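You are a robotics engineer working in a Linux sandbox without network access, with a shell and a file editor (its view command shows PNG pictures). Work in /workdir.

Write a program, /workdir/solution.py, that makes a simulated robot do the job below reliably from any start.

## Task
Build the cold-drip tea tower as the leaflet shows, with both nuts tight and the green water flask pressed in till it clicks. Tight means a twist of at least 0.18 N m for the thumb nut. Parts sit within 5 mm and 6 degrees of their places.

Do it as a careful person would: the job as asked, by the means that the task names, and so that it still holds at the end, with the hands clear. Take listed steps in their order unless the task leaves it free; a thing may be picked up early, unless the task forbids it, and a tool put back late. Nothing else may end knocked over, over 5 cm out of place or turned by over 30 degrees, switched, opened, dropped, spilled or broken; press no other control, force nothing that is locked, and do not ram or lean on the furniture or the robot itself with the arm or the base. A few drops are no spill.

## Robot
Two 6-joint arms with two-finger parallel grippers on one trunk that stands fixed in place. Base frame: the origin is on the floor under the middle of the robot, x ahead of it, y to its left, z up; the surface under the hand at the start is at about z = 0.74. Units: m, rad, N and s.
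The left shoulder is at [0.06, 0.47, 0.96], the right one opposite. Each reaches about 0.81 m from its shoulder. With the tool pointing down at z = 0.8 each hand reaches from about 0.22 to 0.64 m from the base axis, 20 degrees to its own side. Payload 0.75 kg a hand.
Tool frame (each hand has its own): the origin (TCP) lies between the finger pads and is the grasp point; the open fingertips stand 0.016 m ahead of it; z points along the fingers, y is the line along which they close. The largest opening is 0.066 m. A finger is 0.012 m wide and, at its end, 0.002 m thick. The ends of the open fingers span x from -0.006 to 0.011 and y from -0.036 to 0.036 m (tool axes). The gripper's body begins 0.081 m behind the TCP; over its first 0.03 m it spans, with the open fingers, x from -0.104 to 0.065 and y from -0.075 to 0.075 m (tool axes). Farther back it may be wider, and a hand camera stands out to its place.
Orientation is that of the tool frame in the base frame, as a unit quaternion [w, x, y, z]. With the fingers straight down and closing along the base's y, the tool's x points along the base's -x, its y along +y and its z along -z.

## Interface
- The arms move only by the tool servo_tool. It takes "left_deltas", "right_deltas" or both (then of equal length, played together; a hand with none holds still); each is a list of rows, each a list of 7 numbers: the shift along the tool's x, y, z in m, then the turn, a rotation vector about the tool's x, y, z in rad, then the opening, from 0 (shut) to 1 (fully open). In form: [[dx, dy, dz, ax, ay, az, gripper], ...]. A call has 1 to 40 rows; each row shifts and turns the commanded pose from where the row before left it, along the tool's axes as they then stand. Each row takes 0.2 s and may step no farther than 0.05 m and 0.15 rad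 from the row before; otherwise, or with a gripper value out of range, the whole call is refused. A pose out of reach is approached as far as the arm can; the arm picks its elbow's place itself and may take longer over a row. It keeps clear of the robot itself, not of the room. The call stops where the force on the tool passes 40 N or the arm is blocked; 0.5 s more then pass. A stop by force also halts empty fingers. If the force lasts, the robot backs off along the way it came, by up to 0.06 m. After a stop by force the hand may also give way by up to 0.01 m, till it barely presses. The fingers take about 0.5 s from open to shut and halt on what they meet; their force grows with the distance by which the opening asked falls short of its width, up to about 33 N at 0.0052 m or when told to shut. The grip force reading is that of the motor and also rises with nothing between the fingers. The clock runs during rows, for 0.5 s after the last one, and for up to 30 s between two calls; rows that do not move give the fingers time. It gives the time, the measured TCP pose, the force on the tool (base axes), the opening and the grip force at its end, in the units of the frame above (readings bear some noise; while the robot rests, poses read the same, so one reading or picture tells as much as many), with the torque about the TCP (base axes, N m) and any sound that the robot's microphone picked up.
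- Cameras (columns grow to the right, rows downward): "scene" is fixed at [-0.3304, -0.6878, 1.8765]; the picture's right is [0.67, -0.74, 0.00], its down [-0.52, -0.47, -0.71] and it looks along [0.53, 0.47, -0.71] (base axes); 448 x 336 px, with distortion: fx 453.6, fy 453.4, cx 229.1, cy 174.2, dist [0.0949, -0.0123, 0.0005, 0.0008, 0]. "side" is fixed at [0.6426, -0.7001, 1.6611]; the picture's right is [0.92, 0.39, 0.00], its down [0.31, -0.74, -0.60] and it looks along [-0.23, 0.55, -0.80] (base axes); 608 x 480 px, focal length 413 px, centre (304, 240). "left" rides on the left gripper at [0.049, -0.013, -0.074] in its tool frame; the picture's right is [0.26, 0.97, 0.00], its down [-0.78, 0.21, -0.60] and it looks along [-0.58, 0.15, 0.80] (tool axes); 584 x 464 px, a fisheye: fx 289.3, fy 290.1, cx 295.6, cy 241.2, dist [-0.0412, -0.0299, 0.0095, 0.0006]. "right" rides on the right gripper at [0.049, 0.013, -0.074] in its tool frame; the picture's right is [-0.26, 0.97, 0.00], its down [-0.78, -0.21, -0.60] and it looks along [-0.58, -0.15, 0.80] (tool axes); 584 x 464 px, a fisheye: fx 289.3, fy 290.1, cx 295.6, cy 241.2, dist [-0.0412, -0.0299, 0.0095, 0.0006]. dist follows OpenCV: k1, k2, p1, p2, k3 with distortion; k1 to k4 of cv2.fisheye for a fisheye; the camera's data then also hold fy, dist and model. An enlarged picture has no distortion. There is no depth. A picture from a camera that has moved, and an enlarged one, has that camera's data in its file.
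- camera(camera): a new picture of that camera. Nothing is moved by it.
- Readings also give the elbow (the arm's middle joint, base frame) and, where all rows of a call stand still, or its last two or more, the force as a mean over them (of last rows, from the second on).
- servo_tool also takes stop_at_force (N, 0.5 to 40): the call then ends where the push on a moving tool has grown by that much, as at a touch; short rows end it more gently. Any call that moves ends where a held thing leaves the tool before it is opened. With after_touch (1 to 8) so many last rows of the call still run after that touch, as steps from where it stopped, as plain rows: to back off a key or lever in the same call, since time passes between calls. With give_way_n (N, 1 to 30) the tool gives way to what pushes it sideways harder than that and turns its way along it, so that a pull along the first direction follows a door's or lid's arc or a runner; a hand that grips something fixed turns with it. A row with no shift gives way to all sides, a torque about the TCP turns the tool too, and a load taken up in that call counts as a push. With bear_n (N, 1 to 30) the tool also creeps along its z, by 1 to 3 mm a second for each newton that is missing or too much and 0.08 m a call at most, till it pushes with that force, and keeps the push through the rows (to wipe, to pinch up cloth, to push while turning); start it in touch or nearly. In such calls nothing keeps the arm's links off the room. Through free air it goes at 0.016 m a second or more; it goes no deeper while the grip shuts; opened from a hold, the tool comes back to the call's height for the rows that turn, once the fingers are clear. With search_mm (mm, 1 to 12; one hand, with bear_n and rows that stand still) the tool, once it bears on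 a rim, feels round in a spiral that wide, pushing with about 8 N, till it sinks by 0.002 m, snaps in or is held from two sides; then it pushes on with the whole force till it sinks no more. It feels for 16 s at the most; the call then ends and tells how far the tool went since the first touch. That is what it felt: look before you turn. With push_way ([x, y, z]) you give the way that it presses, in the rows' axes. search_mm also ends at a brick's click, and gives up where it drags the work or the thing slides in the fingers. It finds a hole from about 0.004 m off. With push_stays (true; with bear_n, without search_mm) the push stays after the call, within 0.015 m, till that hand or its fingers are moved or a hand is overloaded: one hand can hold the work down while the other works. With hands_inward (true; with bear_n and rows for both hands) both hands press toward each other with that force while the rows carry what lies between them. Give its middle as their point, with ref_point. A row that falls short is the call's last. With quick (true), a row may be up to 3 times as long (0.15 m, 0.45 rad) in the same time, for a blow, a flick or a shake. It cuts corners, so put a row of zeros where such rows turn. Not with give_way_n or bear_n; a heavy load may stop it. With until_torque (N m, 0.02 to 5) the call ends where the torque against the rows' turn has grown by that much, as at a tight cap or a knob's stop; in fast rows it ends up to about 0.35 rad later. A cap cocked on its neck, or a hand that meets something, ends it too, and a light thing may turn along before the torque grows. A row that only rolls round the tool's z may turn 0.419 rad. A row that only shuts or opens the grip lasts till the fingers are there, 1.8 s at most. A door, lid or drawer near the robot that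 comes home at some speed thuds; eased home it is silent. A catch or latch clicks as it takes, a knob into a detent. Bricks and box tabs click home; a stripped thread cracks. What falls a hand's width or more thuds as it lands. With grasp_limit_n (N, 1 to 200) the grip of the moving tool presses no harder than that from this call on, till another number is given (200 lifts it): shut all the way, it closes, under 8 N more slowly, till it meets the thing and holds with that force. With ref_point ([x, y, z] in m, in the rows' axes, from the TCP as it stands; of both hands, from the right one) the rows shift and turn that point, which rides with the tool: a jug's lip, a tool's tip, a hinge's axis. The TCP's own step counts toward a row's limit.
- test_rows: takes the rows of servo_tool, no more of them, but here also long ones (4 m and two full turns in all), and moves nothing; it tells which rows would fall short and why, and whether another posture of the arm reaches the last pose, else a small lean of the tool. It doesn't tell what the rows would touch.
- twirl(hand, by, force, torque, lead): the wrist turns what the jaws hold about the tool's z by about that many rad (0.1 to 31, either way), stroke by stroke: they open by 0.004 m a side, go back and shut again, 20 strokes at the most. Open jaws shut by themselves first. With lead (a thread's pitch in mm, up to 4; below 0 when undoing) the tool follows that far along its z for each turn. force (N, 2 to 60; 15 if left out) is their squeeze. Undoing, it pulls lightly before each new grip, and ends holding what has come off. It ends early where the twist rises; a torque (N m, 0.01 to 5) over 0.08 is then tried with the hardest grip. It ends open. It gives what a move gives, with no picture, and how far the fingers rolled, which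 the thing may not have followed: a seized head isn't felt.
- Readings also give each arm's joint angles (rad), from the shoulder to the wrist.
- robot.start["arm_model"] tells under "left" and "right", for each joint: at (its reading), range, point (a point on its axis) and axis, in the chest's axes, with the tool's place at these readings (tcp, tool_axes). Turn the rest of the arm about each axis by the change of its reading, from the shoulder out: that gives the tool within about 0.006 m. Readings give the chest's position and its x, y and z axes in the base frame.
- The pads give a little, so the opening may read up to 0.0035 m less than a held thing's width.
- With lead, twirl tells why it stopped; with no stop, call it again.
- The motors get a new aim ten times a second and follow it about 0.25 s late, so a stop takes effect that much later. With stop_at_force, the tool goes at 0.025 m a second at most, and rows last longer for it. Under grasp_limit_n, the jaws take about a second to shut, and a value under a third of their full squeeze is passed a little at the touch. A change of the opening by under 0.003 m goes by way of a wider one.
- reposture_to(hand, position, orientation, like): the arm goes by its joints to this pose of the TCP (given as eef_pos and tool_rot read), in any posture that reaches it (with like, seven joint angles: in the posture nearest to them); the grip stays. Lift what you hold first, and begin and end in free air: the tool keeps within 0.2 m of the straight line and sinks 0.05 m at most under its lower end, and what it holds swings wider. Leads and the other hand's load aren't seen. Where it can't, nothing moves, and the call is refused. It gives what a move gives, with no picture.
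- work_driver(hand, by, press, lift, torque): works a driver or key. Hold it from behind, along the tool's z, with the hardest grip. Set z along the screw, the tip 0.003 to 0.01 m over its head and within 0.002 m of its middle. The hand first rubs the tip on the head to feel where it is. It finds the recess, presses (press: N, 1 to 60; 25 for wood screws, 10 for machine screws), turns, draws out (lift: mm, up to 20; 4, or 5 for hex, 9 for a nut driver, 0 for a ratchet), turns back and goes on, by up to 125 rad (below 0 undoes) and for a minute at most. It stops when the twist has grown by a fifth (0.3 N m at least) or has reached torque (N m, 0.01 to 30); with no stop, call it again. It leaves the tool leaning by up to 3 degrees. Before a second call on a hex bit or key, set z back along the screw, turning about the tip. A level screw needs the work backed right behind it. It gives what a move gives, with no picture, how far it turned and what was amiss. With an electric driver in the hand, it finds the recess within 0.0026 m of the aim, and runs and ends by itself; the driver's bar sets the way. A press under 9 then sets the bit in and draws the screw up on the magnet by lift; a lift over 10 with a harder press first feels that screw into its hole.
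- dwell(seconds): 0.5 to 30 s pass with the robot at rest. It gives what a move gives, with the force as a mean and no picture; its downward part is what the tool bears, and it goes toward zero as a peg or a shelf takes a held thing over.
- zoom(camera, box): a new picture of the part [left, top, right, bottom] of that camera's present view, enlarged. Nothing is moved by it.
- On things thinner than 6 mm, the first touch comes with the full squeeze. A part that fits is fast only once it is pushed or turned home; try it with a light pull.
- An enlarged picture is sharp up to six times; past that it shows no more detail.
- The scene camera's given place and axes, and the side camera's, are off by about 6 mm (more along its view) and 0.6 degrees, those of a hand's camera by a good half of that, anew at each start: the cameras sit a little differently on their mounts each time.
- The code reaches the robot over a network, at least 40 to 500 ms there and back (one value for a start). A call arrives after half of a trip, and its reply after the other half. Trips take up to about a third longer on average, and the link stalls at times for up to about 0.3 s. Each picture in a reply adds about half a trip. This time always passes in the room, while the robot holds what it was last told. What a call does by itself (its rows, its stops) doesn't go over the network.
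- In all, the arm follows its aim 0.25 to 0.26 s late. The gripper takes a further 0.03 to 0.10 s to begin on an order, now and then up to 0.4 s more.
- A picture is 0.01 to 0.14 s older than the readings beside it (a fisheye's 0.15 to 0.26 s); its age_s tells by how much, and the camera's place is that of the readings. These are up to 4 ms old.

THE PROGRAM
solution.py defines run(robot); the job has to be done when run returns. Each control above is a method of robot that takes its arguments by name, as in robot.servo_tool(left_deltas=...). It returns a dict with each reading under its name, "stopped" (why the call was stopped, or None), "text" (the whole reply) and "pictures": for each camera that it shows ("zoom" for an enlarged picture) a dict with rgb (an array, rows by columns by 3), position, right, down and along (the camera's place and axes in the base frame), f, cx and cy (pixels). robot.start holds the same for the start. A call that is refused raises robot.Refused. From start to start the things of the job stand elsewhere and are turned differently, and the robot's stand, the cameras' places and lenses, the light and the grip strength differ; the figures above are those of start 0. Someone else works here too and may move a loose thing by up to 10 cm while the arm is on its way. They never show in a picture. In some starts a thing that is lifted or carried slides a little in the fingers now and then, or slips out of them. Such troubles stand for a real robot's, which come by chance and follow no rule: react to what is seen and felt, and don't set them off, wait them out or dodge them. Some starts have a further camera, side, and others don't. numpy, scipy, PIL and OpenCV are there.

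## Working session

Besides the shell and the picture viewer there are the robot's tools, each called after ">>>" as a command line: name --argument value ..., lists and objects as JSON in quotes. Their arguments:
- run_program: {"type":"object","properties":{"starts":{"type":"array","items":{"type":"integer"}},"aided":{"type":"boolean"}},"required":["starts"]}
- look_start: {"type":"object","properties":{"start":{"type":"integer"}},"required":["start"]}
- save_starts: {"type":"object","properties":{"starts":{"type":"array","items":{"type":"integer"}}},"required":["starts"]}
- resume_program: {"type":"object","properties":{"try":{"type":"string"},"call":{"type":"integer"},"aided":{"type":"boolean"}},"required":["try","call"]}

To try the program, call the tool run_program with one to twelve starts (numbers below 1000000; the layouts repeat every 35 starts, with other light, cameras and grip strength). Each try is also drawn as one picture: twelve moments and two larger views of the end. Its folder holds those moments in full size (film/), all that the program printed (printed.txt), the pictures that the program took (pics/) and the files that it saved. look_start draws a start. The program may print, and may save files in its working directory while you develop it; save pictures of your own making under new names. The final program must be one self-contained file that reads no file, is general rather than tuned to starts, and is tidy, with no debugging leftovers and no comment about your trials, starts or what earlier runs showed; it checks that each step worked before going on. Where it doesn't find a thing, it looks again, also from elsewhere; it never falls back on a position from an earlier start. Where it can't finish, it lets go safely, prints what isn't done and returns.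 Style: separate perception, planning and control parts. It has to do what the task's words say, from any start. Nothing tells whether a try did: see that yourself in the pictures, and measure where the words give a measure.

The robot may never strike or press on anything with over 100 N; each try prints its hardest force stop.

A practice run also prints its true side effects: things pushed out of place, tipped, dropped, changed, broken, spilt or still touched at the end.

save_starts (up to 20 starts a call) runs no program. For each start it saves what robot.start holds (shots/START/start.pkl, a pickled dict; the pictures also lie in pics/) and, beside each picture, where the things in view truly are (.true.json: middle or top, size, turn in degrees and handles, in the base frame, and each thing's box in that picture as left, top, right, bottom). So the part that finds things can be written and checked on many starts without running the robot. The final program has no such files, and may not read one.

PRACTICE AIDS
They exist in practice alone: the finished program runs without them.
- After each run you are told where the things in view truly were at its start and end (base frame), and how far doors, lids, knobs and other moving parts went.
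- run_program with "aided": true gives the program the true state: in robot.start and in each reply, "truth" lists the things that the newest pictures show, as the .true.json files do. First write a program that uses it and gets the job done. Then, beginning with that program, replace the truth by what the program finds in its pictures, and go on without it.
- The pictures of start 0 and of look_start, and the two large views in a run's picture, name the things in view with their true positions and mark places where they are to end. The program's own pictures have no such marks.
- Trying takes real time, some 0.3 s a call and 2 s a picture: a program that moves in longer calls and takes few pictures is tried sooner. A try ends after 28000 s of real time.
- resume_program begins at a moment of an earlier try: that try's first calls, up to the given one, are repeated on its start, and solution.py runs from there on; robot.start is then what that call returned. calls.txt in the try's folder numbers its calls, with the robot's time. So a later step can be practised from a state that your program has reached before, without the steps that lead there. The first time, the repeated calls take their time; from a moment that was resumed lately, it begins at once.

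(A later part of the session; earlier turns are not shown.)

>>> run_program --starts '[39,41,49,15,17,1,3,5,9,2,7,16]' --aided true

```text
start 39: the program ran to its end; ended at 3284 s after 1899 calls; force stops 0; side effects: none; picture: runs/026_start39/film.png
truly, at the start (base frame, m): tower post middle [0.568, 0.053, 0.751], turned -89.0 degrees; tower post middle [0.553, 0.128, 0.751], turned -92.0 degrees; square-holed shelf middle [0.598, -0.256, 0.746], turned 0.0 degrees; round-holed shelf middle [0.724, -0.345, 0.746], turned 3.0 degrees; glass carafe middle [0.633, 0.22, 0.782], turned 176.0 degrees; china funnel middle [0.366, -0.026, 0.75], turned -142.0 degrees; leaf chamber middle [0.64, 0.347, 0.777], turned 40.0 degrees; tall sieve middle [0.363, 0.193, 0.769], turned -99.0 degrees; rolled tea ball middle [0.466, -0.219, 0.754], turned -147.0 degrees; drip spreader middle [0.392, -0.268, 0.748], turned 120.0 degrees; brass dripper middle [0.394, -0.365, 0.76], turned -90.0 degrees; walnut lid middle [0.555, -0.449, 0.753], turned 77.0 degrees; thumb nut middle [0.544, 0.179, 0.753], turned 97.0 degrees; thumb nut middle [0.447, -0.016, 0.753], turned -160.0 degrees; green water flask middle [0.659, -0.452, 0.784], turned 5.0 degrees; tiny dish middle [0.41, -0.175, 0.746], turned -90.0 degrees
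truly, at the end (base frame, m): tower post middle [0.58, -0.168, 0.884], turned -1.0 degrees; tower post middle [0.58, -0.032, 0.884], turned -90.0 degrees; square-holed shelf middle [0.581, -0.099, 0.886], turned 90.0 degrees; round-holed shelf middle [0.579, -0.1, 1.004], turned 90.0 degrees; glass carafe middle [0.58, -0.099, 0.808], turned 133.0 degrees; china funnel middle [0.581, -0.099, 0.852], turned 109.0 degrees; leaf chamber middle [0.581, -0.099, 0.914], turned -115.0 degrees; tall sieve middle [0.582, -0.099, 0.933], turned -161.0 degrees; rolled tea ball middle [0.586, -0.098, 0.921], turned -60.0 degrees; drip spreader middle [0.583, -0.099, 0.964], turned -149.0 degrees; brass dripper middle [0.394, -0.365, 0.76], turned -90.0 degrees; walnut lid middle [0.555, -0.449, 0.753], turned 77.0 degrees; thumb nut middle [0.58, -0.032, 1.029], turned -54.0 degrees; thumb nut middle [0.58, -0.168, 1.023], turned 96.0 degrees; green water flask middle [0.659, -0.452, 0.784], turned 5.0 degrees
Setback: the round-holed shelf slipped out of the fingers
Setback: the thumb nut slipped out of the fingers
Setback: the thumb nut is no longer where it was
Setback: the thumb nut is no longer where it was
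Setback: the thumb nut is no longer where it was
Setback: the thumb nut is no longer where it was
Setback: the thumb nut is no longer where it was
Giving up: the thumb nut is nowhere to be seen
Not done: thumb nut, brass dripper, green water flask, walnut lid

start 41: the program ran to its end; ended at 3075 s after 1903 calls; force stops 0; side effects: none; picture: runs/026_start41/film.png
truly, at the start (base frame, m): tower post middle [0.542, 0.005, 0.751], turned -89.0 degrees; tower post middle [0.547, 0.073, 0.751], turned -95.0 degrees; square-holed shelf middle [0.733, -0.249, 0.746], turned -97.0 degrees; round-holed shelf middle [0.597, -0.395, 0.746], turned 4.0 degrees; glass carafe middle [0.659, 0.164, 0.782], turned 67.0 degrees; china funnel middle [0.628, 0.319, 0.75], turned 22.0 degrees; leaf chamber middle [0.521, 0.246, 0.777], turned 90.0 degrees; tall sieve middle [0.393, 0.152, 0.769], turned 114.0 degrees; rolled tea ball middle [0.457, -0.158, 0.754], turned -41.0 degrees; drip spreader middle [0.44, -0.481, 0.748], turned -103.0 degrees; brass dripper middle [0.459, -0.306, 0.76], turned 5.0 degrees; walnut lid middle [0.591, -0.564, 0.753], turned -136.0 degrees; thumb nut middle [0.444, -0.081, 0.753], turned -33.0 degrees; thumb nut middle [0.375, -0.303, 0.753], turned 114.0 degrees; green water flask middle [0.535, -0.302, 0.784], turned -3.0 degrees; tiny dish middle [0.41, -0.225, 0.746], turned -90.0 degrees
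truly, at the end (base frame, m): tower post middle [0.58, -0.082, 0.885], turned -91.0 degrees; tower post middle [0.58, -0.218, 0.885], turned -1.0 degrees; square-holed shelf middle [0.58, -0.15, 0.886], turned -90.0 degrees; round-holed shelf middle [0.58, -0.15, 1.004], turned 91.0 degrees; glass carafe middle [0.58, -0.149, 0.808], turned -106.0 degrees; china funnel middle [0.58, -0.149, 0.852], turned -135.0 degrees; leaf chamber middle [0.581, -0.149, 0.915], turned -60.0 degrees; tall sieve middle [0.581, -0.148, 0.933], turned 53.0 degrees; rolled tea ball middle [0.582, -0.143, 0.922], turned 17.0 degrees; drip spreader middle [0.582, -0.148, 0.965], turned 143.0 degrees; brass dripper middle [0.459, -0.306, 0.76], turned 5.0 degrees; walnut lid middle [0.591, -0.564, 0.753], turned -136.0 degrees; thumb nut middle [0.581, -0.218, 1.023], turned -56.0 degrees; thumb nut middle [0.58, -0.082, 1.024], turned -150.0 degrees; green water flask middle [0.535, -0.302, 0.784], turned -3.0 degrees
Setback: the square-holed shelf isn't where it was left
Setback: the thumb nut slipped out of the fingers
Setback: the thumb nut is no longer where it was
Setback: the thumb nut is no longer where it was
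Setback: the thumb nut is no longer where it was
Setback: the thumb nut is no longer where it was
Setback: the thumb nut is no longer where it was
Setback: the thumb nut is no longer where it was
Giving up: the thumb nut is nowhere to be seen
Not done: thumb nut, brass dripper, green water flask, walnut lid

start 49: the program ran to its end; ended at 2367 s after 1487 calls; force stops 0; side effects: none; picture: runs/026_start49/film.png
truly, at the start (base frame, m): tower post middle [0.587, 0.175, 0.751], turned -91.0 degrees; tower post middle [0.538, 0.222, 0.751], turned -89.0 degrees; square-holed shelf middle [0.615, -0.101, 0.746], turned -2.0 degrees; round-holed shelf middle [0.577, -0.185, 0.746], turned -4.0 degrees; glass carafe middle [0.653, 0.495, 0.782], turned 136.0 degrees; china funnel middle [0.394, 0.447, 0.75], turned -12.0 degrees; leaf chamber middle [0.448, 0.329, 0.777], turned -143.0 degrees; tall sieve middle [0.57, 0.355, 0.769], turned 164.0 degrees; rolled tea ball middle [0.352, -0.003, 0.754], turned -95.0 degrees; drip spreader middle [0.458, -0.335, 0.748], turned 137.0 degrees; brass dripper middle [0.398, -0.21, 0.76], turned -170.0 degrees; walnut lid middle [0.61, -0.356, 0.753], turned -69.0 degrees; thumb nut middle [0.385, -0.135, 0.753], turned 179.0 degrees; thumb nut middle [0.43, 0.063, 0.753], turned 133.0 degrees; green water flask middle [0.758, -0.385, 0.784], turned 58.0 degrees; tiny dish middle [0.41, -0.025, 0.746], turned -90.0 degrees
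truly, at the end (base frame, m): tower post middle [0.58, 0.118, 0.885], turned -91.0 degrees; tower post middle [0.58, -0.018, 0.884], turned -90.0 degrees; square-holed shelf middle [0.58, 0.05, 0.886], turned -90.0 degrees; round-holed shelf middle [0.58, 0.05, 1.004], turned 89.0 degrees; glass carafe middle [0.58, 0.05, 0.808], turned -161.0 degrees; china funnel middle [0.58, 0.049, 0.852], turned -18.0 degrees; leaf chamber middle [0.58, 0.051, 0.915], turned 156.0 degrees; tall sieve middle [0.58, 0.051, 0.933], turned 89.0 degrees; rolled tea ball middle [0.577, 0.048, 0.921], turned -10.0 degrees; drip spreader middle [0.581, 0.051, 0.965], turned -167.0 degrees; brass dripper middle [0.398, -0.21, 0.76], turned -170.0 degrees; walnut lid middle [0.61, -0.356, 0.753], turned -69.0 degrees; thumb nut middle [0.58, -0.018, 1.023], turned -122.0 degrees; thumb nut middle [0.603, 0.117, 1.023], turned 95.0 degrees; green water flask middle [0.758, -0.385, 0.784], turned 58.0 degrees
Setback: the square-holed shelf isn't held as it should be
Setback: the square-holed shelf isn't held as it should be
Setback: the drip spreader doesn't go in
Setback: the fingers missed the thumb nut
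Setback: the thumb nut is not on its stud
Setback: the thumb nut is no longer where it was
Giving up: the thumb nut is nowhere to be seen
Not done: thumb nut, brass dripper, green water flask, walnut lid

start 15: the program ran to its end; ended at 2624 s after 2294 calls; force stops 0; side effects: none; picture: runs/026_start15/film.png
truly, at the start (base frame, m): tower post middle [0.514, 0.024, 0.751], turned -91.0 degrees; tower post middle [0.452, 0.108, 0.751], turned -95.0 degrees; square-holed shelf middle [0.444, -0.279, 0.746], turned -7.0 degrees; round-holed shelf middle [0.665, -0.275, 0.746], turned -165.0 degrees; glass carafe middle [0.6, 0.201, 0.782], turned -130.0 degrees; china funnel middle [0.404, 0.219, 0.75], turned 4.0 degrees; leaf chamber middle [0.607, 0.29, 0.777], turned 100.0 degrees; tall sieve middle [0.316, 0.3, 0.769], turned -2.0 degrees; rolled tea ball middle [0.296, -0.203, 0.754], turned -115.0 degrees; drip spreader middle [0.434, -0.417, 0.748], turned 9.0 degrees; brass dripper middle [0.482, -0.524, 0.76], turned -35.0 degrees; walnut lid middle [0.724, -0.435, 0.753], turned 77.0 degrees; thumb nut middle [0.31, 0.045, 0.753], turned 66.0 degrees; thumb nut middle [0.657, -0.042, 0.753], turned 47.0 degrees; green water flask middle [0.568, -0.475, 0.784], turned 97.0 degrees; tiny dish middle [0.36, -0.175, 0.746], turned -90.0 degrees
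truly, at the end (base frame, m): tower post middle [0.53, -0.168, 0.885], turned -90.0 degrees; tower post middle [0.53, -0.032, 0.885], turned -180.0 degrees; square-holed shelf middle [0.53, -0.1, 0.886], turned 90.0 degrees; round-holed shelf middle [0.53, -0.1, 1.004], turned -89.0 degrees; glass carafe middle [0.53, -0.099, 0.808], turned 74.0 degrees; china funnel middle [0.53, -0.098, 0.852], turned -124.0 degrees; leaf chamber middle [0.531, -0.101, 0.915], turned 99.0 degrees; tall sieve middle [0.532, -0.1, 0.933], turned -3.0 degrees; rolled tea ball middle [0.532, -0.099, 0.922], turned 55.0 degrees; drip spreader middle [0.532, -0.1, 0.965], turned 115.0 degrees; brass dripper middle [0.485, -0.525, 0.76], turned -35.0 degrees; walnut lid middle [0.724, -0.435, 0.753], turned 77.0 degrees; thumb nut middle [0.531, -0.168, 1.023], turned -21.0 degrees; thumb nut middle [0.323, -0.48, 0.753], turned -76.0 degrees; green water flask middle [0.568, -0.475, 0.784], turned 97.0 degrees
Setback: the thumb nut slipped out of the fingers
Setback: the thumb nut doesn't go in
Setback: the thumb nut doesn't go in
Setback: the thumb nut doesn't go in
Setback: the thumb nut doesn't go in
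Setback: the thumb nut doesn't go in
Setback: the thumb nut doesn't go in
Setback: the thumb nut doesn't go in
Giving up: too many setbacks
Not done: thumb nut, thumb nut, brass dripper, green water flask, walnut lid

start 17: the program ran to its end; ended at 1872 s after 1514 calls; force stops 0; side effects: none; picture: runs/026_start17/film.png
truly, at the start (base frame, m): tower post middle [0.488, 0.151, 0.751], turned -93.0 degrees; tower post middle [0.516, 0.2, 0.751], turned -91.0 degrees; square-holed shelf middle [0.539, -0.155, 0.746], turned 0.0 degrees; round-holed shelf middle [0.618, -0.259, 0.746], turned -11.0 degrees; glass carafe middle [0.641, 0.271, 0.782], turned -30.0 degrees; china funnel middle [0.62, 0.372, 0.75], turned 150.0 degrees; leaf chamber middle [0.449, 0.468, 0.777], turned 70.0 degrees; tall sieve middle [0.387, 0.306, 0.769], turned -153.0 degrees; rolled tea ball middle [0.361, -0.321, 0.754], turned 127.0 degrees; drip spreader middle [0.553, -0.468, 0.748], turned 159.0 degrees; brass dripper middle [0.404, 0.029, 0.76], turned 89.0 degrees; walnut lid middle [0.44, -0.245, 0.753], turned 119.0 degrees; thumb nut middle [0.304, -0.225, 0.753], turned 109.0 degrees; thumb nut middle [0.309, 0.222, 0.753], turned -159.0 degrees; green water flask middle [0.665, -0.07, 0.784], turned 66.0 degrees; tiny dish middle [0.36, -0.075, 0.746], turned -90.0 degrees
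truly, at the end (base frame, m): tower post middle [0.53, -0.068, 0.885], turned 179.0 degrees; tower post middle [0.53, 0.068, 0.885], turned -91.0 degrees; square-holed shelf middle [0.53, 0.0, 0.886], turned 90.0 degrees; round-holed shelf middle [0.53, 0.0, 1.004], turned 91.0 degrees; glass carafe middle [0.531, -0.001, 0.808], turned 33.0 degrees; china funnel middle [0.531, -0.001, 0.852], turned -140.0 degrees; leaf chamber middle [0.53, 0.001, 0.915], turned 161.0 degrees; tall sieve middle [0.529, 0.001, 0.933], turned -50.0 degrees; rolled tea ball middle [0.529, 0.003, 0.922], turned 4.0 degrees; drip spreader middle [0.529, 0.002, 0.965], turned 94.0 degrees; brass dripper middle [0.524, 0.0, 1.012], turned -92.0 degrees; walnut lid middle [0.529, 0.0, 1.114], turned 134.0 degrees; thumb nut middle [0.53, -0.068, 1.023], turned -168.0 degrees; thumb nut middle [0.53, 0.068, 1.023], turned -64.0 degrees; green water flask middle [0.53, 0.0, 1.063], turned 62.0 degrees
The tower is built.

start 1: the program ran to its end; ended at 1805 s after 1393 calls; force stops 0; side effects: none; picture: runs/026_start1/film.png
truly, at the start (base frame, m): tower post middle [0.48, 0.19, 0.751], turned -87.0 degrees; tower post middle [0.498, 0.249, 0.751], turned -89.0 degrees; square-holed shelf middle [0.539, -0.108, 0.746], turned 4.0 degrees; round-holed shelf middle [0.666, -0.199, 0.746], turned 177.0 degrees; glass carafe middle [0.546, 0.479, 0.782], turned -41.0 degrees; china funnel middle [0.362, 0.338, 0.75], turned 178.0 degrees; leaf chamber middle [0.643, 0.454, 0.777], turned 40.0 degrees; tall sieve middle [0.59, 0.346, 0.769], turned -173.0 degrees; rolled tea ball middle [0.527, 0.344, 0.754], turned -114.0 degrees; drip spreader middle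 [0.364, -0.134, 0.748], turned -43.0 degrees; brass dripper middle [0.403, -0.417, 0.76], turned -38.0 degrees; walnut lid middle [0.485, -0.223, 0.753], turned -105.0 degrees; thumb nut middle [0.299, 0.25, 0.753], turned -64.0 degrees; thumb nut middle [0.361, 0.091, 0.753], turned 171.0 degrees; green water flask middle [0.376, -0.261, 0.784], turned 90.0 degrees; tiny dish middle [0.36, -0.025, 0.746], turned -90.0 degrees
truly, at the end (base frame, m): tower post middle [0.53, 0.118, 0.885], turned -91.0 degrees; tower post middle [0.53, -0.018, 0.884], turned 179.0 degrees; square-holed shelf middle [0.53, 0.05, 0.886], turned 90.0 degrees; round-holed shelf middle [0.529, 0.05, 1.004], turned -90.0 degrees; glass carafe middle [0.53, 0.05, 0.808], turned -115.0 degrees; china funnel middle [0.53, 0.05, 0.852], turned -126.0 degrees; leaf chamber middle [0.53, 0.051, 0.915], turned 89.0 degrees; tall sieve middle [0.529, 0.051, 0.933], turned 142.0 degrees; rolled tea ball middle [0.529, 0.053, 0.922], turned -50.0 degrees; drip spreader middle [0.529, 0.052, 0.964], turned 32.0 degrees; brass dripper middle [0.524, 0.05, 1.012], turned -91.0 degrees; walnut lid middle [0.53, 0.05, 1.114], turned -87.0 degrees; thumb nut middle [0.53, 0.118, 1.023], turned 152.0 degrees; thumb nut middle [0.53, -0.018, 1.023], turned -126.0 degrees; green water flask middle [0.529, 0.05, 1.063], turned 104.0 degrees
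The tower is built.

start 3: the program ran to its end; ended at 1961 s after 1427 calls; force stops 0; side effects: none; picture: runs/026_start3/film.png
truly, at the start (base frame, m): tower post middle [0.454, 0.045, 0.751], turned -92.0 degrees; tower post middle [0.418, 0.11, 0.751], turned -85.0 degrees; square-holed shelf middle [0.593, -0.257, 0.746], turned 4.0 degrees; round-holed shelf middle [0.549, -0.345, 0.746], turned 3.0 degrees; glass carafe middle [0.657, 0.18, 0.782], turned -52.0 degrees; china funnel middle [0.535, 0.195, 0.75], turned -84.0 degrees; leaf chamber middle [0.587, 0.303, 0.777], turned 26.0 degrees; tall sieve middle [0.446, 0.277, 0.769], turned -1.0 degrees; rolled tea ball middle [0.371, -0.11, 0.754], turned -156.0 degrees; drip spreader middle [0.405, -0.303, 0.748], turned -51.0 degrees; brass dripper middle [0.37, -0.562, 0.76], turned -71.0 degrees; walnut lid middle [0.374, -0.461, 0.753], turned 127.0 degrees; thumb nut middle [0.425, -0.022, 0.753], turned -157.0 degrees; thumb nut middle [0.319, -0.089, 0.753], turned -20.0 degrees; green water flask middle [0.509, -0.488, 0.784], turned -9.0 degrees; tiny dish middle [0.36, -0.175, 0.746], turned -90.0 degrees
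truly, at the end (base frame, m): tower post middle [0.53, -0.168, 0.885], turned -91.0 degrees; tower post middle [0.53, -0.032, 0.885], turned 178.0 degrees; square-holed shelf middle [0.53, -0.1, 0.886], turned 90.0 degrees; round-holed shelf middle [0.53, -0.1, 1.004], turned 89.0 degrees; glass carafe middle [0.53, -0.101, 0.808], turned 100.0 degrees; china funnel middle [0.531, -0.101, 0.852], turned 161.0 degrees; leaf chamber middle [0.53, -0.099, 0.915], turned 54.0 degrees; tall sieve middle [0.53, -0.099, 0.933], turned -55.0 degrees; rolled tea ball middle [0.525, -0.102, 0.921], turned 123.0 degrees; drip spreader middle [0.529, -0.098, 0.965], turned 36.0 degrees; brass dripper middle [0.524, -0.1, 1.012], turned -91.0 degrees; walnut lid middle [0.529, -0.101, 1.114], turned -107.0 degrees; thumb nut middle [0.53, -0.168, 1.023], turned 136.0 degrees; thumb nut middle [0.53, -0.032, 1.023], turned -118.0 degrees; green water flask middle [0.53, -0.1, 1.063], turned 62.0 degrees
The tower is built.

start 5: the program ran to its end; ended at 2198 s after 1448 calls; force stops 0; side effects: none; picture: runs/026_start5/film.png
truly, at the start (base frame, m): tower post middle [0.43, 0.05, 0.751], turned -87.0 degrees; tower post middle [0.434, 0.117, 0.751], turned -81.0 degrees; square-holed shelf middle [0.598, -0.267, 0.746], turned -15.0 degrees; round-holed shelf middle [0.565, -0.406, 0.746], turned 22.0 degrees; glass carafe middle [0.437, 0.215, 0.782], turned -155.0 degrees; china funnel middle [0.424, 0.357, 0.75], turned -159.0 degrees; leaf chamber middle [0.548, 0.2, 0.777], turned 102.0 degrees; tall sieve middle [0.332, -0.074, 0.769], turned 114.0 degrees; rolled tea ball middle [0.369, -0.152, 0.754], turned 61.0 degrees; drip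 spreader middle [0.277, -0.283, 0.748], turned -33.0 degrees; brass dripper middle [0.379, -0.377, 0.76], turned -99.0 degrees; walnut lid middle [0.296, -0.461, 0.753], turned 23.0 degrees; thumb nut middle [0.318, -0.382, 0.753], turned 91.0 degrees; thumb nut middle [0.281, 0.186, 0.753], turned -36.0 degrees; green water flask middle [0.43, -0.525, 0.784], turned 12.0 degrees; tiny dish middle [0.31, -0.175, 0.746], turned -90.0 degrees
truly, at the end (base frame, m): tower post middle [0.48, -0.168, 0.885], turned -1.0 degrees; tower post middle [0.48, -0.032, 0.885], turned 179.0 degrees; square-holed shelf middle [0.48, -0.1, 0.886], turned 90.0 degrees; round-holed shelf middle [0.48, -0.1, 1.004], turned 90.0 degrees; glass carafe middle [0.48, -0.101, 0.808], turned -132.0 degrees; china funnel middle [0.48, -0.101, 0.852], turned -136.0 degrees; leaf chamber middle [0.48, -0.099, 0.915], turned 123.0 degrees; tall sieve middle [0.48, -0.1, 0.933], turned 72.0 degrees; rolled tea ball middle [0.48, -0.1, 0.922], turned 163.0 degrees; drip spreader middle [0.481, -0.099, 0.965], turned 89.0 degrees; brass dripper middle [0.474, -0.1, 1.012], turned -89.0 degrees; walnut lid middle [0.479, -0.1, 1.114], turned -147.0 degrees; thumb nut middle [0.48, -0.168, 1.023], turned 120.0 degrees; thumb nut middle [0.48, -0.032, 1.023], turned 41.0 degrees; green water flask middle [0.48, -0.1, 1.063], turned 108.0 degrees
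Setback: the left arm has no free path
Setback: the thumb nut isn't held as it should be
Setback: the brass dripper is no longer where it was
The tower is built.

start 9: the program ran to its end; ended at 2718 s after 1566 calls; force stops 0; side effects: none; picture: runs/026_start9/film.png
truly, at the start (base frame, m): tower post middle [0.442, 0.193, 0.751], turned -90.0 degrees; tower post middle [0.437, 0.252, 0.751], turned -89.0 degrees; square-holed shelf middle [0.49, -0.141, 0.746], turned 2.0 degrees; round-holed shelf middle [0.508, -0.24, 0.746], turned 13.0 degrees; glass carafe middle [0.284, 0.507, 0.782], turned 118.0 degrees; china funnel middle [0.361, 0.366, 0.75], turned -96.0 degrees; leaf chamber middle [0.458, 0.324, 0.777], turned 132.0 degrees; tall sieve middle [0.398, 0.542, 0.769], turned -66.0 degrees; rolled tea ball middle [0.288, 0.123, 0.754], turned 142.0 degrees; drip spreader middle [0.285, -0.294, 0.748], turned 148.0 degrees; brass dripper middle [0.261, -0.175, 0.76], turned 20.0 degrees; walnut lid middle [0.505, -0.353, 0.753], turned 9.0 degrees; thumb nut middle [0.316, -0.095, 0.753], turned 118.0 degrees; thumb nut middle [0.284, 0.305, 0.753], turned 152.0 degrees; green water flask middle [0.668, -0.217, 0.784], turned -56.0 degrees; tiny dish middle [0.31, -0.025, 0.746], turned -90.0 degrees
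truly, at the end (base frame, m): tower post middle [0.48, -0.018, 0.885], turned 180.0 degrees; tower post middle [0.48, 0.118, 0.885], turned -91.0 degrees; square-holed shelf middle [0.48, 0.05, 0.886], turned 90.0 degrees; round-holed shelf middle [0.48, 0.05, 1.004], turned 90.0 degrees; glass carafe middle [0.48, 0.049, 0.808], turned -27.0 degrees; china funnel middle [0.481, 0.049, 0.852], turned 178.0 degrees; leaf chamber middle [0.48, 0.05, 0.915], turned 61.0 degrees; tall sieve middle [0.48, 0.05, 0.933], turned 161.0 degrees; rolled tea ball middle [0.483, 0.046, 0.921], turned -158.0 degrees; drip spreader middle [0.48, 0.05, 0.965], turned 10.0 degrees; brass dripper middle [0.261, -0.175, 0.76], turned 20.0 degrees; walnut lid middle [0.505, -0.353, 0.753], turned 9.0 degrees; thumb nut middle [0.48, -0.017, 1.023], turned 7.0 degrees; thumb nut middle [0.48, 0.118, 1.023], turned -105.0 degrees; green water flask middle [0.668, -0.217, 0.784], turned -56.0 degrees
Setback: the right arm can't change its posture: it found no way there; nothing moved
Setback: the right arm can't change its posture: it found no way there; nothing moved
Setback: the right arm can't change its posture: it found no way there; nothing moved
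Setback: the thumb nut slipped out of the fingers
Setback: the thumb nut is no longer where it was
Setback: the thumb nut is no longer where it was
Giving up: the thumb nut is nowhere to be seen
Not done: thumb nut, brass dripper, green water flask, walnut lid

start 2: the program ran to its end; ended at 2146 s after 1502 calls; force stops 0; side effects: none; picture: runs/026_start2/film.png
truly, at the start (base frame, m): tower post middle [0.53, 0.051, 0.751], turned -87.0 degrees; tower post middle [0.439, 0.104, 0.751], turned -88.0 degrees; square-holed shelf middle [0.528, -0.249, 0.746], turned 5.0 degrees; round-holed shelf middle [0.658, -0.365, 0.746], turned 157.0 degrees; glass carafe middle [0.329, 0.249, 0.782], turned 18.0 degrees; china funnel middle [0.505, 0.191, 0.75], turned -160.0 degrees; leaf chamber middle [0.574, 0.284, 0.777], turned 35.0 degrees; tall sieve middle [0.425, 0.337, 0.769], turned -123.0 degrees; rolled tea ball middle [0.319, -0.132, 0.752], turned 44.0 degrees; drip spreader middle [0.404, -0.026, 0.748], turned 115.0 degrees; brass dripper middle [0.347, -0.299, 0.76], turned -95.0 degrees; walnut lid middle [0.705, -0.165, 0.753], turned -108.0 degrees; thumb nut middle [0.422, 0.213, 0.753], turned -36.0 degrees; thumb nut middle [0.299, 0.046, 0.753], turned 132.0 degrees; green water flask middle [0.604, -0.568, 0.784], turned -62.0 degrees; tiny dish middle [0.36, -0.175, 0.746], turned -90.0 degrees
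truly, at the end (base frame, m): tower post middle [0.53, -0.032, 0.885], turned -92.0 degrees; tower post middle [0.53, -0.168, 0.884], turned -91.0 degrees; square-holed shelf middle [0.53, -0.1, 0.886], turned 90.0 degrees; round-holed shelf middle [0.53, -0.099, 1.004], turned -90.0 degrees; glass carafe middle [0.53, -0.099, 0.808], turned -73.0 degrees; china funnel middle [0.531, -0.099, 0.852], turned 42.0 degrees; leaf chamber middle [0.531, -0.1, 0.915], turned 80.0 degrees; tall sieve middle [0.532, -0.1, 0.933], turned -154.0 degrees; rolled tea ball middle [0.533, -0.1, 0.92], turned 106.0 degrees; drip spreader middle [0.532, -0.1, 0.965], turned 131.0 degrees; brass dripper middle [0.523, -0.099, 1.012], turned -89.0 degrees; walnut lid middle [0.529, -0.1, 1.114], turned -110.0 degrees; thumb nut middle [0.53, -0.032, 1.023], turned 28.0 degrees; thumb nut middle [0.53, -0.167, 1.023], turned -1.0 degrees; green water flask middle [0.529, -0.099, 1.063], turned 48.0 degrees
Setback: the left arm has no free path
The tower is built.

start 7: the program ran to its end; ended at 2584 s after 1467 calls; force stops 0; side effects: none; picture: runs/026_start7/film.png
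truly, at the start (base frame, m): tower post middle [0.511, -0.003, 0.751], turned -95.0 degrees; tower post middle [0.496, 0.058, 0.751], turned -93.0 degrees; square-holed shelf middle [0.554, -0.295, 0.746], turned -3.0 degrees; round-holed shelf middle [0.593, -0.387, 0.746], turned -2.0 degrees; glass carafe middle [0.593, 0.2, 0.782], turned 146.0 degrees; china funnel middle [0.474, 0.229, 0.75], turned -73.0 degrees; leaf chamber middle [0.527, 0.331, 0.777], turned 1.0 degrees; tall sieve middle [0.369, 0.138, 0.769], turned 11.0 degrees; rolled tea ball middle [0.295, -0.209, 0.754], turned -20.0 degrees; drip spreader middle [0.364, -0.1, 0.748], turned 112.0 degrees; brass dripper middle [0.649, -0.509, 0.76], turned -90.0 degrees; walnut lid middle [0.324, -0.45, 0.753], turned 17.0 degrees; thumb nut middle [0.491, 0.11, 0.753], turned -164.0 degrees; thumb nut middle [0.412, -0.352, 0.753], turned 72.0 degrees; green water flask middle [0.547, -0.605, 0.784], turned 170.0 degrees; tiny dish middle [0.36, -0.225, 0.746], turned -90.0 degrees
truly, at the end (base frame, m): tower post middle [0.53, -0.082, 0.885], turned -92.0 degrees; tower post middle [0.53, -0.217, 0.885], turned -1.0 degrees; square-holed shelf middle [0.53, -0.15, 0.886], turned 90.0 degrees; round-holed shelf middle [0.53, -0.15, 1.004], turned 90.0 degrees; glass carafe middle [0.53, -0.149, 0.808], turned -19.0 degrees; china funnel middle [0.531, -0.15, 0.852], turned -116.0 degrees; leaf chamber middle [0.531, -0.15, 0.915], turned -50.0 degrees; tall sieve middle [0.531, -0.15, 0.933], turned -50.0 degrees; rolled tea ball middle [0.53, -0.151, 0.922], turned 100.0 degrees; drip spreader middle [0.531, -0.15, 0.965], turned 51.0 degrees; brass dripper middle [0.524, -0.15, 1.012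], turned -90.0 degrees; walnut lid middle [0.529, -0.15, 1.114], turned -177.0 degrees; thumb nut middle [0.53, -0.082, 1.023], turned -145.0 degrees; thumb nut middle [0.53, -0.217, 1.023], turned -176.0 degrees; green water flask middle [0.529, -0.15, 1.063], turned 145.0 degrees
The tower is built.

start 16: the program ran to its end; ended at 2200 s after 1488 calls; force stops 0; side effects: none; picture: runs/026_start16/film.png
truly, at the start (base frame, m): tower post middle [0.496, 0.093, 0.751], turned -89.0 degrees; tower post middle [0.416, 0.147, 0.751], turned -90.0 degrees; square-holed shelf middle [0.575, -0.231, 0.746], turned -15.0 degrees; round-holed shelf middle [0.706, -0.436, 0.746], turned 66.0 degrees; glass carafe middle [0.619, -0.008, 0.782], turned -55.0 degrees; china funnel middle [0.42, 0.396, 0.75], turned -20.0 degrees; leaf chamber middle [0.527, 0.287, 0.777], turned 66.0 degrees; tall sieve middle [0.436, 0.236, 0.769], turned -115.0 degrees; rolled tea ball middle [0.298, 0.025, 0.754], turned -18.0 degrees; drip spreader middle [0.406, -0.294, 0.748], turned -107.0 degrees; brass dripper middle [0.443, -0.388, 0.76], turned 132.0 degrees; walnut lid middle [0.279, -0.338, 0.753], turned -72.0 degrees; thumb nut middle [0.365, -0.062, 0.753], turned 164.0 degrees; thumb nut middle [0.515, 0.203, 0.753], turned 96.0 degrees; green water flask middle [0.465, -0.494, 0.784], turned -47.0 degrees; marble plinth middle [0.48, -0.05, 0.755], turned -90.0 degrees
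truly, at the end (base frame, m): tower post middle [0.48, 0.018, 0.885], turned 179.0 degrees; tower post middle [0.48, -0.117, 0.885], turned -180.0 degrees; square-holed shelf middle [0.48, -0.05, 0.886], turned 90.0 degrees; round-holed shelf middle [0.48, -0.05, 1.004], turned 90.0 degrees; glass carafe middle [0.481, -0.049, 0.808], turned -125.0 degrees; china funnel middle [0.48, -0.05, 0.852], turned -16.0 degrees; leaf chamber middle [0.48, -0.049, 0.915], turned 140.0 degrees; tall sieve middle [0.479, -0.049, 0.933], turned -163.0 degrees; rolled tea ball middle [0.479, -0.049, 0.922], turned -127.0 degrees; drip spreader middle [0.478, -0.049, 0.965], turned -28.0 degrees; brass dripper middle [0.474, -0.05, 1.012], turned -90.0 degrees; walnut lid middle [0.48, -0.05, 1.114], turned 63.0 degrees; thumb nut middle [0.48, -0.117, 1.023], turned -179.0 degrees; thumb nut middle [0.48, 0.018, 1.023], turned 4.0 degrees; green water flask middle [0.48, -0.05, 1.063], turned 62.0 degrees
Setback: the round-holed shelf isn't where it was left
The tower is built.
```

```bash
cd /workdir; cat lg; for s in 39 41 49 15 9; do echo == $s; grep -nE "SETBACK|turning|STEP thumb" runs/026_start$s/log.txt | cut -c1-150 | head -12; done
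```

```text
#!/bin/sh
# lg run [from [to]] : compact log
awk -v a=${2:-0} -v b=${3:-99999} '$1+0>=a&&$1+0<=b||$1+0==0' /workdir/runs/$1/log.txt | sed 's/  */ /g; s/\[ /[/g; s/ \]/]/g; s/\. / /g; s/\.\]/]/g' | cut -c1-200
== 39
599: 645   926     SETBACK nudge the round-holed shelf slipped out of the fingers
683: 733  1055  CHECKPOINT STEP thumb nut real 1616 cpu 231 22:44
749: 800  1174   turning r c0.7 t53 sw120 at [ 575 -181 1043] q[ 0.2  0.7  0.9  1.   1.4 -1.4]
1086:1102  1582  CHECKPOINT STEP thumb nut real 2207 cpu 275 22:54
1124:1147  1629   turning r c2.1 t53 sw60 at [ 573  -44 1043] q[ 0.5  0.7  0.8  0.7  0.9 -0.9]
1230:1238  1755     SETBACK nudge the thumb nut slipped out of the fingers
1244:1257  1807  CHECKPOINT STEP thumb nut real 2439 cpu 291 22:57
1271:1293  1889    SETBACK make the thumb nut is no longer where it was
1283:1305  1912  CHECKPOINT STEP thumb nut real 2527 cpu 310 22:59
1343:1395  2139    SETBACK make the thumb nut is no longer where it was
1353:1407  2168  CHECKPOINT STEP thumb nut real 2727 cpu 350 23:02
1412:1495  2384    SETBACK make the thumb nut is no longer where it was
== 41
349: 374   544    SETBACK make the square-holed shelf isn't where it was left
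668: 715   976  CHECKPOINT STEP thumb nut real 1320 cpu 192 22:38
703: 755  1030   turning r c0.6 t44 sw120 at [ 571 -218 1045] q[ 0.2  0.6  1.   0.7  1.4 -1.4]
1012:1029  1388  CHECKPOINT STEP thumb nut real 1783 cpu 210 22:46
1049:1071  1444   turning r c1.1 t53 sw90 at [ 569  -84 1043] q[ 0.4  0.7  0.9  0.8  1.1 -1.2]
1326:1309  1757     SETBACK nudge the thumb nut slipped out of the fingers
1343:1327  1809  CHECKPOINT STEP thumb nut real 2269 cpu 236 22:54
1370:1363  1892    SETBACK make the thumb nut is no longer where it was
1382:1375  1915  CHECKPOINT STEP thumb nut real 2357 cpu 254 22:55
1413:1419  2015    SETBACK make the thumb nut is no longer where it was
1424:1431  2036  CHECKPOINT STEP thumb nut real 2454 cpu 268 22:57
1511:1563  2337    SETBACK make the thumb nut is no longer where it was
== 49
260: 307   501    SETBACK make the square-holed shelf isn't held as it should be
294: 340   560    SETBACK make the square-holed shelf isn't held as it should be
614: 716  1032    SETBACK make the drip spreader doesn't go in
740: 849  1215  CHECKPOINT STEP thumb nut real 1641 cpu 219 22:43
782: 896  1276   turning r c1.8 t80 sw90 at [ 570  -24 1033] q[ 0.5  0.8  0.9 -1.7 -1.1  1.5]
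1136:1206  1742  CHECKPOINT STEP thumb nut real 2277 cpu 235 22:54
1177:1256  1805   turning l c1.0 t50 sw90 at [ 562  122 1044] q[-0.8  0.6  1.   0.8  1.1 -1.3]
1201:1279  1847   SETBACK do the fingers missed the thumb nut
1206:1283  1852  CHECKPOINT STEP thumb nut real 2401 cpu 248 22:56
1207:1283  1852   turning l c1.0 t47 sw90 at [ 563  121 1044] q[-0.8  0.6  0.9  0.7  1.1 -1.2]
1211:1289  1858   SETBACK do the thumb nut is not on its stud
1221:1302  1902  CHECKPOINT STEP thumb nut real 2445 cpu 260 22:56
== 15
612: 688   946  CHECKPOINT STEP thumb nut real 1470 cpu 211 22:41
653: 736  1016   turning r c0.5 t44 sw120 at [ 527 -183 1045] q[ 0.3  0.5  1.1  0.8  1.3 -1.4]
968:1014  1410     SETBACK nudge the thumb nut slipped out of the fingers
983:1032  1469  CHECKPOINT STEP thumb nut real 2048 cpu 247 22:51
1087:1188  1609    SETBACK make the thumb nut doesn't go in
1106:1205  1632  CHECKPOINT STEP thumb nut real 2368 cpu 294 22:56
1226:1385  1784    SETBACK make the thumb nut doesn't go in
1244:1401  1806  CHECKPOINT STEP thumb nut real 2712 cpu 342 23:02
1364:1581  1963    SETBACK make the thumb nut doesn't go in
1383:1598  1984  CHECKPOINT STEP thumb nut real 3153 cpu 401 23:09
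1488:1755  2134    SETBACK make the thumb nut doesn't go in
1506:1771  2155  CHECKPOINT STEP thumb nut real 3584 cpu 457 23:16
== 9
480: 562   901      SETBACK _reposture the right arm can't change its posture: it found no way there; nothing moved
510: 587   934      SETBACK _reposture the right arm can't change its posture: it found no way there; nothing moved
539: 611   964      SETBACK _reposture the right arm can't change its posture: it found no way there; nothing moved
599: 677  1052  CHECKPOINT STEP thumb nut real 1459 cpu 163 22:40
635: 718  1115   turning r c0.9 t50 sw90 at [ 481  -23 1044] q[ 0.6  0.6  1.   0.8  1.1 -1.2]
987:1023  1619  CHECKPOINT STEP thumb nut real 2093 cpu 182 22:51
1030:1073  1698   turning l c0.4 t44 sw120 at [ 471  119 1045] q[-0.9  0.5  1.2  0.7  1.3 -1.4]
1344:1350  2141     SETBACK nudge the thumb nut slipped out of the fingers
1357:1365  2188  CHECKPOINT STEP thumb nut real 2790 cpu 213 23:03
1383:1398  2272    SETBACK make the thumb nut is no longer where it was
1392:1410  2294  CHECKPOINT STEP thumb nut real 2892 cpu 231 23:04
1421:1450  2404    SETBACK make the thumb nut is no longer where it was
```

```bash
cd /workdir; ./lg 026_start39 1147 1240 | grep -vE "nudge|travel|repos|gap" | cut -c1-170| tail -14;  ./lg 026_start39 1228 1240 | cut -c1-250; echo; ./lg 026_start9 1305 1352 | grep -vE "travel|repos" | cut -c1-250 | tail -28; grep -h "TEXT" runs/026*/log.txt | grep -i "left" | cut -c1-330 | head
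```

```text
1181 1679 lower r miss [-0.5 0.2 2.8 -2.7 -1.8 -5.4] F [-2.2 -0.5 -0.3]
1186 1684 stroke 60 M [3 5 6 8] net [-2 2 2 3] true [581 -32 1030] y-64.0 t0
1190 1691 lower r miss [-0.3 0.4 1.1 -8.4 -1.7 -4.7] F [-5.9 -2.5 -2.2]
1195 1697 stroke 60 M [3 4 5 3] net [-2 0 0 -3] true [583 -31 1030] y-130.0 t1
1199 1703 lower r miss [0 0 -0.7 -4.4 -1 -9.4] F [2.2 2.4 2.1]
1204 1709 stroke 60 M [8 4 -1 8] net [4 0 -6 3] true [585 -31 1029] y158.0 t1
1208 1715 lower r miss [0.5 -0.1 1.9 -0.3 -2.1 -4.5] F [3 1.4 1.5]
1213 1720 stroke 60 M [6 4 4 2] net [1 0 0 -4] true [582 -32 1030] y98.0 t1
1216 1726 lower r miss [0.5 -0.4 3.5 0.4 -2.2 -5.5] F [4.1 1.5 2]
1221 1731 stroke 60 M [9 8 5 3] net [4 4 1 -2] true [584 -31 1029] y44.0 t1
1225 1738 lower r miss [0 -0.6 -1 -5.9 6.4 -7.3] F [0.9 0.7 2.1]
1230 1744 stroke 60 M [5 2 5 5] net [0 -2 1 0] true [585 -32 1031] y-20.0 t1
1233 1750 lower r miss [0.1 -0.4 -0.2 -1.5 -0 -7.1] F [2.9 1.6 0.7]
1238 1755 TEXT servo_tool stopped in row 1 (right hand): the held thing left the tool; the commanded pose is now the measured one ['stopped in row 1 (right hand): the hel
1228 1742  nudge r [-0.6 0.7 -0.5] [13.4 -9.1 -258.2] went [-0.1 0.1 0] F [6.6 -0.7 0.1] -0.7
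1229 1743  nudge r [-0.5 0.6 -0.5] [15.8 12.1 -255] went [-7.2 1.1 3.2] F [-9.4 -1.7 -10.5] -9.3
1230 1744  nudge r [6.7 -0.9 -0.6] [15.6 -2.8 -258.6] went [8.9 -2.7 -0.7] F [-8.3 -2 -3.6] -2.6
1230 1744 stroke 60 M [5 2 5 5] net [0 -2 1 0] true [585 -32 1031] y-20.0 t1
1231 1745 gap r (0.0475,) 47.2
1232 1749 travel r 5 dq [1 1.7 -5.9 0.3 1.9 2.5]
1233 1750  nudge r [-0.4 -0.9 -8.4] went [-0.2 -0.5 -8.2] F [3.3 -0 0.7] 0.3
1233 1750 lower r miss [0.1 -0.4 -0.2 -1.5 -0 -7.1] F [2.9 1.6 0.7]
1234 1751 gap r (0, 200) 27.0
1235 1752  nudge r [0 -0.1 0.1] [0 0 -261.8] went [0.9 -0.5 0.1] F [6.6 -0.1 0.3] -0.5
1236 1753  nudge r [-0.8 0.5 -0.4] [4.3 -3.7 -260.5] went [-1 1.3 -0.1] F [6.2 0.1 0.6] -0.2
1237 1754  nudge r [0.1 -0.8 -0.3] [13.3 1 -248.8] went [-5.9 -2 4] F [-8.5 -0.9 -9.4] -8.3
1238 1755 TEXT servo_tool stopped in row 1 (right hand): the held thing left the tool; the commanded pose is now the measured one ['stopped in row 1 (right hand): the held thing left the tool; the com
1238 1755 SETBACK nudge the thumb nut slipped out of the fingers
1239 1756 gap r (0.0475,) 47.5
1240 1757  nudge r [0 0 3] went [-0.3 0.2 2.2] F [-5.1 -0.1 -2.3] -1.6

1327 2105 gap l (0.0475,) 47.4
1329 2111  nudge l [-0 -0.5 -7.7] went [-0 -0.4 -7.9] F [1.8 -0.4 1.6] 1.4
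1329 2111 lower l miss [-0.1 -0.1 0.2 2.7 0.4 -2.4] F [0.7 -1.7 1.6]
1330 2113 gap l (0, 200) 27.4
1331 2114  nudge l [0.2 -0.1 0.1] [-0 -0 -261.8] went [0.5 -0.8 0.1] F [6.1 0.2 -0.8] -1.7
1332 2115  nudge l [-0.2 0.8 -0.6] [0.1 -8.7 -267] went [-0.2 -0.1 0.2] F [6.7 -1.3 0.2] -0.7
1333 2117  nudge l [0.1 0.9 -0.5] [5.9 -14.5 -256.9] went [-0 0.8 -0.2] F [6.7 -1.2 0.4] -0.5
1334 2118  nudge l [0.1 0.1 -0.5] [10.1 -14 -256.8] went [0.2 0.3 0.1] F [6.8 -1.7 0.3] -0.7
1335 2119  nudge l [-0.1 -0.2 -0.5] [5 -13.2 -253.7] went [-2.9 0.7 -0] F [-1.8 -2.2 4.1] 4.3
1336 2121  nudge l [2.7 -1.2 0.6] [7.4 -6.6 -266.9] went [3.8 1.3 -0.6] F [-4.9 -1.1 2.1] 2.8
1337 2122  nudge l [-1.2 -2.5 0.5] [4 -17.3 -85] went [0.5 0 -0.4] F [-4.8 0.9 5.4] 6.1
1338 2123  nudge l [-1.7 -2.5 0.6] [2.6 -4.9 -78.2] went [-0.8 0.3 -0.6] F [-4.3 1.5 5.4] 6.0
1338 2123 stroke 98 M [6 5 5 1 9 26 30 32] net [2 1 2 0 5 21 24 26] true [483 117 1023] y-104.0 t1
1339 2124  nudge l [0 0 4] went [-0.9 -0.3 0.1] F [-4.6 -0.5 -0.9] -0.3
1340 2126 gap l (0.0475,) 47.9
1342 2131  nudge l [0.3 -1 -7.5] went [0.9 -1.7 -7.2] F [1.5 -0.1 1.6] 1.4
1343 2132  nudge l [-0.6 0.8 0] went [-0.5 0.2 -1] F [-4.4 -0 -2.1] -1.5
1343 2132 lower l miss [0.4 0.3 0.7 -4 0.1 -0] F [-2.6 3.6 -2.1]
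1344 2134 gap l (0, 200) 27.3
1345 2135  nudge l [-0.1 0 -0.4] [-0 -0 -69.8] went [1.4 0.4 0.3] F [5 -0.1 -1.8] -2.5
1346 2136  nudge l [-1.5 -0.4 -0.6] [8.6 2.5 -74.7] went [-0.8 -0.5 0.2] F [6.2 -0 -1.2] -2.1
1347 2138  nudge l [-0.8 0.2 -0.6] [5.1 -7.3 -264.3] went [-1.5 -1.4 -0.1] F [7.8 -1.1 -1] -2.1
1348 2139  nudge l [0.8 1.6 -0.6] [15.7 -13.2 -72.6] went [1.2 1.4 0.4] F [6.5 -1.8 -0.2] -1.1
1349 2140  nudge l [-0.4 0.2 -0.6] [8.5 -4.7 -65.7] went [-0.4 0.3 1] F [5.2 -2.1 -0.4] -1.1
1350 2141 TEXT servo_tool stopped in row 1 (left hand): the held thing left the tool; the commanded pose is now the measured one ['stopped in row 1 (left hand): the held thing left the tool; the comma
1350 2141 SETBACK nudge the thumb nut slipped out of the fingers
1351 2143 gap l (0.0475,) 47.3
1352 2144  nudge l [0 0 3] went [0.5 -0.4 3.7] F [-3.4 0.2 -1.6] -1.0
1014  1410     TEXT servo_tool stopped in row 2 (right hand): the held thing left the tool; the commanded pose is now the measured one ['stopped in row 2 (right hand): the held thing left the tool; the commanded pose is now the measured one']
1238  1755     TEXT servo_tool stopped in row 1 (right hand): the held thing left the tool; the commanded pose is now the measured one ['stopped in row 1 (right hand): the held thing left the tool; the commanded pose is now the measured one']
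1309  1757     TEXT servo_tool stopped in row 2 (right hand): the held thing left the tool; the commanded pose is now the measured one ['stopped in row 2 (right hand): the held thing left the tool; the commanded pose is now the measured one']
1350  2141     TEXT servo_tool stopped in row 1 (left hand): the held thing left the tool; the commanded pose is now the measured one ['stopped in row 1 (left hand): the held thing left the tool; the commanded pose is now the measured one']
```

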